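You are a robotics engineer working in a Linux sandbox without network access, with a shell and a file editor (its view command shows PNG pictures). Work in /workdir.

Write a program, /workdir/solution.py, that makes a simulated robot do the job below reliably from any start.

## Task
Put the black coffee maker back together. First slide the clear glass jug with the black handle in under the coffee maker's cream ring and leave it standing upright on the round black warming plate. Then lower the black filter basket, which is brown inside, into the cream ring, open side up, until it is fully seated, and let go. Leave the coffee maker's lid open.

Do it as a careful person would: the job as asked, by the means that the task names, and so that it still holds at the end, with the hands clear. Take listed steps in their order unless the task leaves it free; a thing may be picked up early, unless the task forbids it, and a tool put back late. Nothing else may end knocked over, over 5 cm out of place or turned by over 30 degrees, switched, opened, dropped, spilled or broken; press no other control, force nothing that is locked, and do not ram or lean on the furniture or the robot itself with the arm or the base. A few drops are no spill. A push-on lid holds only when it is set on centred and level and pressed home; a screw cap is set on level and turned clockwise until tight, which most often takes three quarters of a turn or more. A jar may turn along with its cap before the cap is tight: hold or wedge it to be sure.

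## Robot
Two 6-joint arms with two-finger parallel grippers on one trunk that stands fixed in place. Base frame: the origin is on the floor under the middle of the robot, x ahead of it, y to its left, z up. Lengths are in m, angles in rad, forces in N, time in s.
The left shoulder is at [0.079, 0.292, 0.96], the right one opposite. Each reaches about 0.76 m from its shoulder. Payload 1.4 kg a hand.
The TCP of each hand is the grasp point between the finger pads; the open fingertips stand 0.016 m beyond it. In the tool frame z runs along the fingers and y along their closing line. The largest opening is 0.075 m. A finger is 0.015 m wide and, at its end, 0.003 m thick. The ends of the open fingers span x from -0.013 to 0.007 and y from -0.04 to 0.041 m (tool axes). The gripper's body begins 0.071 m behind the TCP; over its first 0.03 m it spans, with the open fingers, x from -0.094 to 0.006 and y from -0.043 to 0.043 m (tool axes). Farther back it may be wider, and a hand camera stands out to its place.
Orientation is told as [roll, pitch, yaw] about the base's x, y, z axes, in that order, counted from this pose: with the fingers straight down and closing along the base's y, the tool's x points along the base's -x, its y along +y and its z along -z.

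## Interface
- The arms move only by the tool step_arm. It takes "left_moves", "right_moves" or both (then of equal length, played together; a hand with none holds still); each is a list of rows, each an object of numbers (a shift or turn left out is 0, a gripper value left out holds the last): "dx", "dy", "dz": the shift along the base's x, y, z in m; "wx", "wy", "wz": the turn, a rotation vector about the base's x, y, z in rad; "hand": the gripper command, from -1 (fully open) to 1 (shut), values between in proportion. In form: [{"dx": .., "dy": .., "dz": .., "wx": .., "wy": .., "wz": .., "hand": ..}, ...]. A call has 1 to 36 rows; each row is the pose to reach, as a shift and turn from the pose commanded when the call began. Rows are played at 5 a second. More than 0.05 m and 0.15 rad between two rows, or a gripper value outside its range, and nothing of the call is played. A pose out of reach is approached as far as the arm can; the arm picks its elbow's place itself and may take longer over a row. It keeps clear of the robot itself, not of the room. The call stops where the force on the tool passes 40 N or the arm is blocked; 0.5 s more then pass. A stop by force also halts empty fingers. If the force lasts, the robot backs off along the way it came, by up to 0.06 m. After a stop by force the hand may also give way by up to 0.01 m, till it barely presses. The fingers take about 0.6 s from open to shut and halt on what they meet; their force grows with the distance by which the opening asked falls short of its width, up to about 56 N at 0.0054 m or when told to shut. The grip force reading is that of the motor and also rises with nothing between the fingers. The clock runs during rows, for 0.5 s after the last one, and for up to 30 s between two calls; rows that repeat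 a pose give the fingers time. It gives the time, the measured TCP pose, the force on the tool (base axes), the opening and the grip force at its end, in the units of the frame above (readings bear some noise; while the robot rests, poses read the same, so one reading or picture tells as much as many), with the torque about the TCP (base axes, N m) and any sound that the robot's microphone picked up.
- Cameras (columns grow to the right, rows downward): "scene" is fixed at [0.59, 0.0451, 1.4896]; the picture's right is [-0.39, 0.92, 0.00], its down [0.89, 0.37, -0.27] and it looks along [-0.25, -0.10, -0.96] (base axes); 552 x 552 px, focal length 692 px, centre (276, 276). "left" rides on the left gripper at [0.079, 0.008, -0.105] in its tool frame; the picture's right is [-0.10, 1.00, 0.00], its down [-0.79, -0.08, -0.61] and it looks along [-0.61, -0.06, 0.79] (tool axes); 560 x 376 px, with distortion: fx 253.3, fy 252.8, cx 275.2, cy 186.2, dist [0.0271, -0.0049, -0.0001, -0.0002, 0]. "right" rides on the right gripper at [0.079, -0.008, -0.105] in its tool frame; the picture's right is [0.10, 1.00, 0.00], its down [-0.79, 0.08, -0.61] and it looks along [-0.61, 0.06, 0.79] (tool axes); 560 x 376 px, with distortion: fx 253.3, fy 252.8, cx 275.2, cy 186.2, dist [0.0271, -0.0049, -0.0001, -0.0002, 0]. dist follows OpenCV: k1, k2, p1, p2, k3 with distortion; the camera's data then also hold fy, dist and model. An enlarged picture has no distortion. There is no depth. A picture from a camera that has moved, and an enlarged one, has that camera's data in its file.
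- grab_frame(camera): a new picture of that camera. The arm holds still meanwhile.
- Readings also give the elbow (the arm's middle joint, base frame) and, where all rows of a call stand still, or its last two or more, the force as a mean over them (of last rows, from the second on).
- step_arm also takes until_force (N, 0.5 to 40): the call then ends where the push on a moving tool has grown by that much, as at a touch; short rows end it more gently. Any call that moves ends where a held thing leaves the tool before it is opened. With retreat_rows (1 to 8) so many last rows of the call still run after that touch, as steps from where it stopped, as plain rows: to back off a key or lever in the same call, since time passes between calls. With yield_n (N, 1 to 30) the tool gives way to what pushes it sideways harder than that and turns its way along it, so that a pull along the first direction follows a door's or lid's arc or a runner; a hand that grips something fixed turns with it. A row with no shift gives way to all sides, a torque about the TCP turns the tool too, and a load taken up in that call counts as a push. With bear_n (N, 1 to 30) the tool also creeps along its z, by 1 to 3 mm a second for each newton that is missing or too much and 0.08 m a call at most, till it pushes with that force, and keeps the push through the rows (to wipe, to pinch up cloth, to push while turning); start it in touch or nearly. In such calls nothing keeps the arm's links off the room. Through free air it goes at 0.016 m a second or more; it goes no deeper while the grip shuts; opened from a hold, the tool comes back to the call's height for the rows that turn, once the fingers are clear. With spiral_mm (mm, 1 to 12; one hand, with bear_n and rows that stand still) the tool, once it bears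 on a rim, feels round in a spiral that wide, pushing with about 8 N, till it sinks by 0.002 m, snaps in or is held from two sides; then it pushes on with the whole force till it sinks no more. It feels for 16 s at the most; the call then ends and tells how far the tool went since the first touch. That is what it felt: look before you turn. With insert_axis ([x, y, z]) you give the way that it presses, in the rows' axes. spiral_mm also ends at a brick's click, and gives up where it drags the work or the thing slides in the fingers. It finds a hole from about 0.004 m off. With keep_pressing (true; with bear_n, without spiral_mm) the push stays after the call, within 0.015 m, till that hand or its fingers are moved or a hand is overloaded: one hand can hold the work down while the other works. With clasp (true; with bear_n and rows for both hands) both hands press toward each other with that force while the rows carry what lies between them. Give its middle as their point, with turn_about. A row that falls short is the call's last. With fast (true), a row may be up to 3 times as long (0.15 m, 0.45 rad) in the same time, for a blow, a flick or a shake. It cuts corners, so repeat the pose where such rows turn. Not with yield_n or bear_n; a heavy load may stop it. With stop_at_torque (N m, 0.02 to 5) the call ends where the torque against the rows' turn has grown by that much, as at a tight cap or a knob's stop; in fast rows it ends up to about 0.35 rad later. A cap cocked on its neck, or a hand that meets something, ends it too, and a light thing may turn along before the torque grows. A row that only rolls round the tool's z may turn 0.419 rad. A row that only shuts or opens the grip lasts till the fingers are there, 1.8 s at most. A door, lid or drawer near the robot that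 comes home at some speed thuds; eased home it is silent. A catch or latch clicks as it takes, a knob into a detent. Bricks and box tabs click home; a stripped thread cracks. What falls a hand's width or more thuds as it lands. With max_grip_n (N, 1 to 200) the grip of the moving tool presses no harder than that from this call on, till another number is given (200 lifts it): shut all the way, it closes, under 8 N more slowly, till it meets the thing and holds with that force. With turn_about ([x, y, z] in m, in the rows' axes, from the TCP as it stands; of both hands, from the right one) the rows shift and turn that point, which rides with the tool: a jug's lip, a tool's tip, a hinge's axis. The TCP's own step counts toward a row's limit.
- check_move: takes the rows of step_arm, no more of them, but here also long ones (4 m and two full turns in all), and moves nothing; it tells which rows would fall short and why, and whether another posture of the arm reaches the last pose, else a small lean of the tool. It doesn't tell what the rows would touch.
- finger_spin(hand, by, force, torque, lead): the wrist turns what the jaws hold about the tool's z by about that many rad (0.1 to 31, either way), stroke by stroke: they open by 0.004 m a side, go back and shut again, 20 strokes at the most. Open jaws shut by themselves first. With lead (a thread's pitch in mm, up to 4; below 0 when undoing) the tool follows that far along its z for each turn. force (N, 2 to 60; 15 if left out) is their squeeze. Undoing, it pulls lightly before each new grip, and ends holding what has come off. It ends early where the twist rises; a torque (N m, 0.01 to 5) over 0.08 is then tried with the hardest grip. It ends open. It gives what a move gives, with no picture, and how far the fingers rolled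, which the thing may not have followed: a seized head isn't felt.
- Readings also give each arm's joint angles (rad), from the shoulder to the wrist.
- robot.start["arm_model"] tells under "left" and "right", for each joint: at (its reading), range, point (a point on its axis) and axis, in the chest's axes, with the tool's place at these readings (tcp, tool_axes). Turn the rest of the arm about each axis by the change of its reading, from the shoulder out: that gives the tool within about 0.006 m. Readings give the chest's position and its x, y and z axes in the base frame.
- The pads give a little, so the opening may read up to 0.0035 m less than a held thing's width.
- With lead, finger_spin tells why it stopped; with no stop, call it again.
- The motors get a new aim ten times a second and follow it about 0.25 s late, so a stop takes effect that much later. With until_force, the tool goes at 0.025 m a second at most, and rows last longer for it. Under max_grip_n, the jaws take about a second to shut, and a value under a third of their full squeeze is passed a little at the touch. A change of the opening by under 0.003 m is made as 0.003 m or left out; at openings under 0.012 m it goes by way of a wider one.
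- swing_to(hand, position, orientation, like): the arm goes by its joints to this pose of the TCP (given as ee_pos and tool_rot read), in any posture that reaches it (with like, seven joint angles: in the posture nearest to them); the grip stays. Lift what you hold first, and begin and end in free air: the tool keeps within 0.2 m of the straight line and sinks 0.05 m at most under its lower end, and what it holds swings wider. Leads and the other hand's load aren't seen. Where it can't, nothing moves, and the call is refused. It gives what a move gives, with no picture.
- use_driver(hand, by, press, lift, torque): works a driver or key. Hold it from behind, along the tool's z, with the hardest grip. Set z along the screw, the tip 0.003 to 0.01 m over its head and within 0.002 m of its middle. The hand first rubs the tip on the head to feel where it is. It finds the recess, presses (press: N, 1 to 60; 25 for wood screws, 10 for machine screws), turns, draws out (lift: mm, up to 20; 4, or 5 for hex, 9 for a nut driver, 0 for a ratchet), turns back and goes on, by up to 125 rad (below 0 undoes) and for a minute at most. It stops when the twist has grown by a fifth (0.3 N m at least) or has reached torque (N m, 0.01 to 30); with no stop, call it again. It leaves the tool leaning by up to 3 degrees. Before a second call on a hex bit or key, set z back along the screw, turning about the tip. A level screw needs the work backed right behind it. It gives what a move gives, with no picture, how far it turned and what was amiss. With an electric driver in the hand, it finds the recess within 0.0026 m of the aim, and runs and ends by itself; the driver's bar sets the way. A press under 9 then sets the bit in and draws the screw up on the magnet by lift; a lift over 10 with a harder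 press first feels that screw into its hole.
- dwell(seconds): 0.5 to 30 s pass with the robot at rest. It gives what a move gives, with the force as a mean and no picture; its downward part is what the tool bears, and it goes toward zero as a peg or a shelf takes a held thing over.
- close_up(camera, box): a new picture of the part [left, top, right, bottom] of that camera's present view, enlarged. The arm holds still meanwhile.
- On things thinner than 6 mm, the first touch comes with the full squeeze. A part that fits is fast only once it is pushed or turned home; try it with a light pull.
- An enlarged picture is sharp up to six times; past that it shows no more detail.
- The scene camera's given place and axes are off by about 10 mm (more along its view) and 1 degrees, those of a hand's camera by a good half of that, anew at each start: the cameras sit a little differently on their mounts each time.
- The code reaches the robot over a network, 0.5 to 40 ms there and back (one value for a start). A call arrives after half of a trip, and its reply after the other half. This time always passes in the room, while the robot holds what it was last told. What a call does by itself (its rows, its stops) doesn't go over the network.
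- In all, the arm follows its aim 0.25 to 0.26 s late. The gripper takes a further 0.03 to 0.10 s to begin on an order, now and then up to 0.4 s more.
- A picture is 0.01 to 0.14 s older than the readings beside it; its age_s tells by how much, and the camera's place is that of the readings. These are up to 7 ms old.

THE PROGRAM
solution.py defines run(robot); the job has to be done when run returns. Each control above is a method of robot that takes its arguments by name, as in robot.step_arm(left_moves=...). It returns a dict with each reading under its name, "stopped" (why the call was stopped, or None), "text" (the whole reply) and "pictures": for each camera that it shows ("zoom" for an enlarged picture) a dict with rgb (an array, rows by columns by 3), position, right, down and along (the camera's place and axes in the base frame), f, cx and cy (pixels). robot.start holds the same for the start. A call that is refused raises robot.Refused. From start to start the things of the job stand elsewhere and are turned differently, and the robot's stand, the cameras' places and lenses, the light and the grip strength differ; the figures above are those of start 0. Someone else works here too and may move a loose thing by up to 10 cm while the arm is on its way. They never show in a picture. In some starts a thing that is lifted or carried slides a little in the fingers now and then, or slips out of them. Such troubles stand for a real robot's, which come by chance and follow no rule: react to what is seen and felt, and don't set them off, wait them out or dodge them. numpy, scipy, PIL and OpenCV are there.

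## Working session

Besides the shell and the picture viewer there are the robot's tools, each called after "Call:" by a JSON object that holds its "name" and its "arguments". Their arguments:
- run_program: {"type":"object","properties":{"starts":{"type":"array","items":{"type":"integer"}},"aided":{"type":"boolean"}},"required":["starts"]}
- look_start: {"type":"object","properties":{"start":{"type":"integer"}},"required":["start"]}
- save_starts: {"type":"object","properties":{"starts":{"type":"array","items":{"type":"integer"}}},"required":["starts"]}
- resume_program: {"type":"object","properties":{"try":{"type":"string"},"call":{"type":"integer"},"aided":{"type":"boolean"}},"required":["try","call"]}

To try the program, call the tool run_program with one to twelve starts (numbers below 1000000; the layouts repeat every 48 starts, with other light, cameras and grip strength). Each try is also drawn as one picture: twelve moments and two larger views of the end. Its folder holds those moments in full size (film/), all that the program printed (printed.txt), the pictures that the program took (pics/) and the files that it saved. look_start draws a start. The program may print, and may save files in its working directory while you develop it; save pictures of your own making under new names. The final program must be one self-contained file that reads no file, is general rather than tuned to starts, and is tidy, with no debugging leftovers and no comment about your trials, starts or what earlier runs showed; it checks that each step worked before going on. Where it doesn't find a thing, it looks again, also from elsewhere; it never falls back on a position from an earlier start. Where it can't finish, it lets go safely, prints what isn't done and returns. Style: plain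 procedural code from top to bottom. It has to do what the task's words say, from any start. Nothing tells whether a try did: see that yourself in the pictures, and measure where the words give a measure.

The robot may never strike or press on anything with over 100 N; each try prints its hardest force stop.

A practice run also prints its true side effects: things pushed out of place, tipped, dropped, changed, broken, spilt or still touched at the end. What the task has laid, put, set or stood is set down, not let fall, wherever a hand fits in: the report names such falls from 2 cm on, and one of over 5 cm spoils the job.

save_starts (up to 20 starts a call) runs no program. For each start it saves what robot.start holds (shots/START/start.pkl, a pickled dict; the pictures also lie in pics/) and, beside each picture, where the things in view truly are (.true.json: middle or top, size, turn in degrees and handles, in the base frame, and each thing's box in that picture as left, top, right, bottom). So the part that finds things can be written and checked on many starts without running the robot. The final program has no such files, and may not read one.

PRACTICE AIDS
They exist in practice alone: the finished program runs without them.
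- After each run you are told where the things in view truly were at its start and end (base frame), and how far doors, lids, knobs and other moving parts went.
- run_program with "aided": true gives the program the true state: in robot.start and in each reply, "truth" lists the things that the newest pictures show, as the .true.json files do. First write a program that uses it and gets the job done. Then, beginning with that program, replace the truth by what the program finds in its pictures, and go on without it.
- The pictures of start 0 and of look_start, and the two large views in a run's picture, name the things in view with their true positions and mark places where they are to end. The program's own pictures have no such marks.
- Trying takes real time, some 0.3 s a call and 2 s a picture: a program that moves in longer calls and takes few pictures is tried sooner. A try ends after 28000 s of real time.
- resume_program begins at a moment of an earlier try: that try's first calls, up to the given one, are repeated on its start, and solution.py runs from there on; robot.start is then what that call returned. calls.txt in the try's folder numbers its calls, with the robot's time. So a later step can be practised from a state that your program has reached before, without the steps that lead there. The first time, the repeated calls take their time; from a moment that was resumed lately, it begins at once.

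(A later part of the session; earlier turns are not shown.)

```bash
cd /workdir; python - <<'E'
import math
rows={36:((.627,.168),(.606,.158,-160),(.616,.174,150)),37:((.521,.132),(.512,.155,115),(.51,.138,155)),
38:((.556,.168),(.541,.153,-135),(.545,.174,152)),39:((.591,.203),(.571,.191,-155),(.584,.212,146)),
40:((.591,.203),(.57,.19,-156),(.578,.207,165)),41:((.556,.097),(.539,.081,-140),(.543,.104,155)),
42:((.556,.097),(.54,.081,-141),(.544,.105,155)),43:((.591,.132),(.57,.12,-156),(.581,.139,150)),
44:((.521,.132),(.513,.153,115),(.51,.138,161)),45:((.556,.168),(.538,.153,-145),(.545,.174,157)),
46:((.521,.132),(.51,.153,120),(.509,.138,154)),47:((.591,.132),(.571,.117,-156),(.581,.143,146)),
96:((.556,.168),(.537,.152,-150),(.548,.175,151)),97:((.556,.168),(.538,.153,-145),(.545,.176,151)),
98:((.591,.203),(.571,.193,-161),(.582,.209,153)),99:((.591,.203),(.571,.191,-156),(.581,.208,155)),
100:((.556,.168),(.54,.15,-145),(.545,.173,155)),101:((.556,.168),(.547,.186,119),(.546,.176,153)),
102:((.556,.097),(.536,.084,-155),(.544,.104,155)),103:((.556,.168),(.54,.151,-145),(.545,.174,156)),
104:((.556,.168),(.538,.152,-145),(.545,.173,154)),105:((.556,.168),(.538,.155,-144),(.545,.174,152)),
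106:((.556,.168),(.539,.15,-134),(.542,.174,155)),107:((.627,.168),(.606,.16,-161),(.615,.173,155))}
for n,(P,j,b) in rows.items():
    o=[1e3*math.hypot(t[0]-r*math.cos(math.radians(t[2]))-P[0],t[1]-r*math.sin(math.radians(t[2]))-P[1]) for t,r in ((j,.0235),(b,.016))]
    print(n,'jug %.1f basket %.1f'%tuple(o))
from PIL import Image,ImageDraw
import glob
W=Image.new('RGB',(1600,1200))
for i,n in enumerate(range(36,48)):
    f=sorted(glob.glob(f'runs/033_start{n}/film/*.png'))[-1]
    im=Image.open(f).convert('RGB');s=im.size
    im=im.resize((400,400));ImageDraw.Draw(im).text((5,5),str(n),fill=(255,0,0))
    W.paste(im,(400*(i%4),400*(i//4)))
W.save('view/ends33.png');print(s)
E
cmp solution.py runs/033_start47/solution.py && echo same; grep -n -i -E "left the tool|thud|sound" runs/033_start*/calls.txt runs/032_start*/calls.txt | cut -c1-260
```

```text
36 jug 2.2 basket 3.5
37 jug 1.9 basket 3.6
38 jug 2.3 basket 3.5
39 jug 2.4 basket 6.3
40 jug 3.5 basket 2.5
41 jug 1.3 basket 1.5
42 jug 2.6 basket 2.8
43 jug 2.5 basket 4.0
44 jug 2.0 basket 4.2
45 jug 2.0 basket 3.7
46 jug 1.0 basket 2.6
47 jug 5.6 basket 3.9
96 jug 4.5 basket 6.0
97 jug 2.0 basket 3.0
98 jug 3.2 basket 5.4
99 jug 2.8 basket 4.8
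100 jug 5.6 basket 3.9
101 jug 3.5 basket 4.3
102 jug 3.3 basket 2.5
103 jug 4.8 basket 3.7
104 jug 2.8 basket 3.9
105 jug 1.3 basket 3.5
106 jug 1.3 basket 0.9
107 jug 1.3 basket 3.1
(640, 400)
same
```

View /workdir/runs/033_start47/film.png

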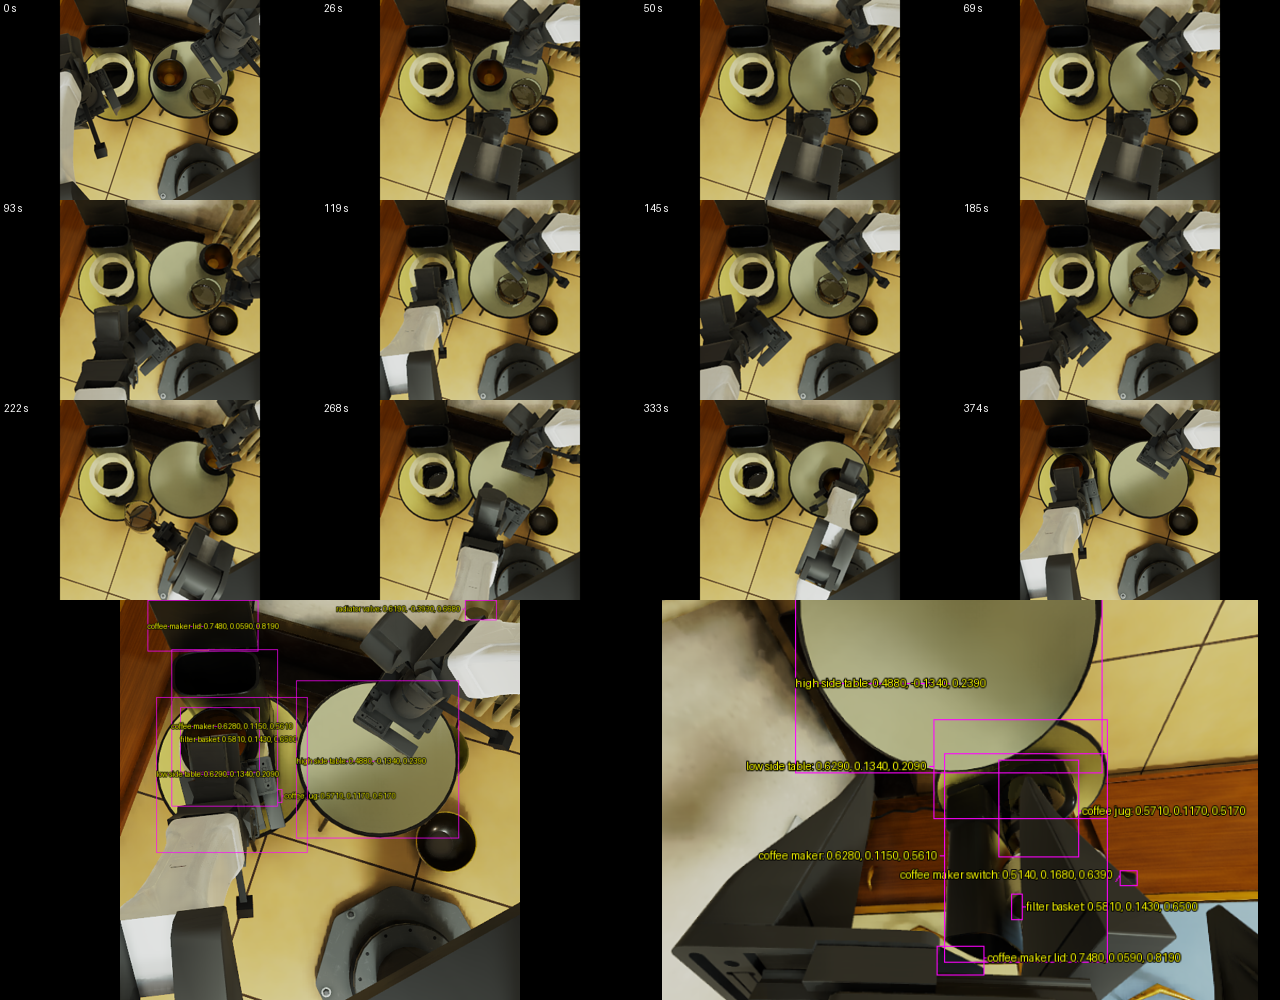

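View /workdir/view/ends33.png

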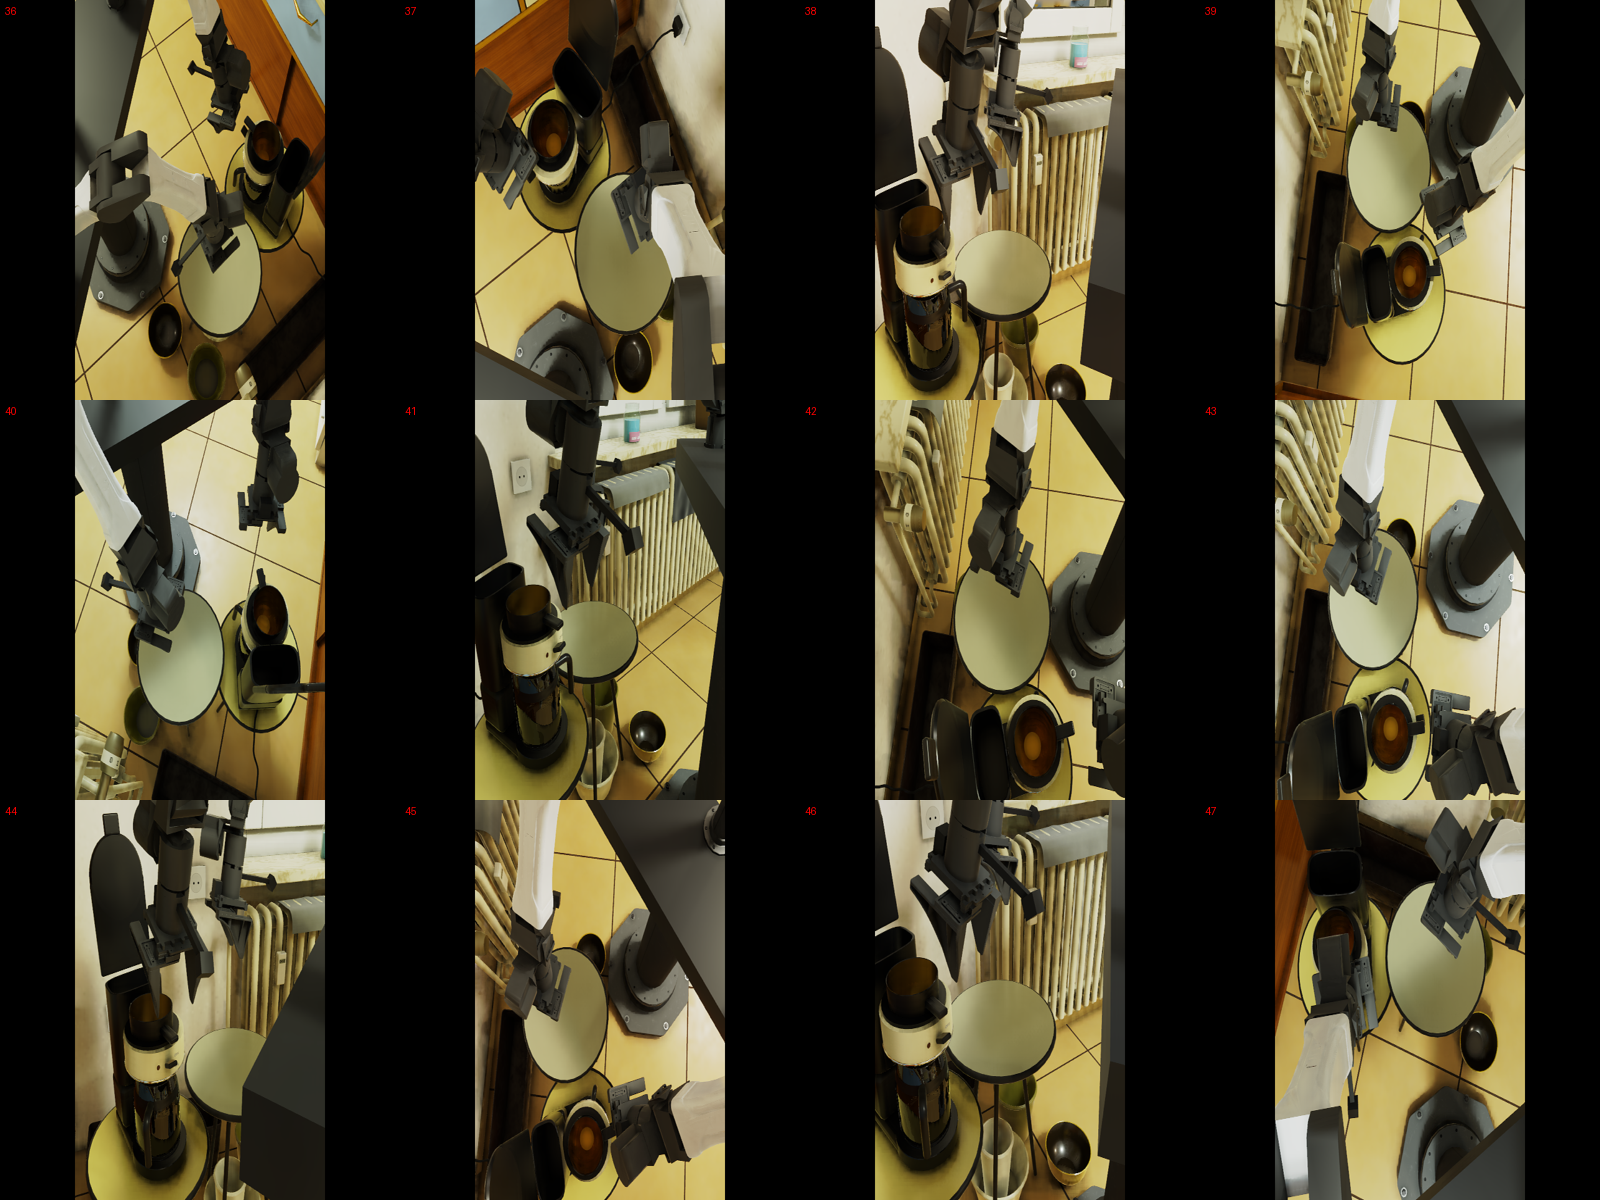

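```bash
cd /workdir; tail -8 runs/033_start47/calls.txt | cut -c1-220; sed -n 45,62p runs/033_start47/calls.txt | cut -c1-200; cp solution.py dev/final_033.py; grep -n -E "open\(|import|DEBUG|truth" solution.py
```

```text
213 365.1 s step_arm
214 366.1 s step_arm
215 366.1 s grab_frame
216 366.9 s grab_frame
217 371.3 s step_arm
218 371.3 s grab_frame
219 374.1 s step_arm
220 374.1 s grab_frame
45 86.8 s step_arm
46 86.8 s grab_frame
47 89.6 s step_arm
48 89.6 s grab_frame
49 92.7 s step_arm
50 92.7 s grab_frame
51 95.5 s step_arm
52 95.5 s grab_frame
53 98.0 s step_arm
54 100.1 s step_arm
55 100.1 s grab_frame
56 100.8 s grab_frame
57 102.8 s step_arm
58 103.9 s step_arm
59 107.0 s step_arm
60 108.7 s step_arm
61 110.6 s step_arm
62 113.3 s step_arm
7:from types import SimpleNamespace
9:import cv2
10:import numpy as np
11:from scipy.spatial.distance import cdist
12:from scipy.spatial.transform import Rotation
```

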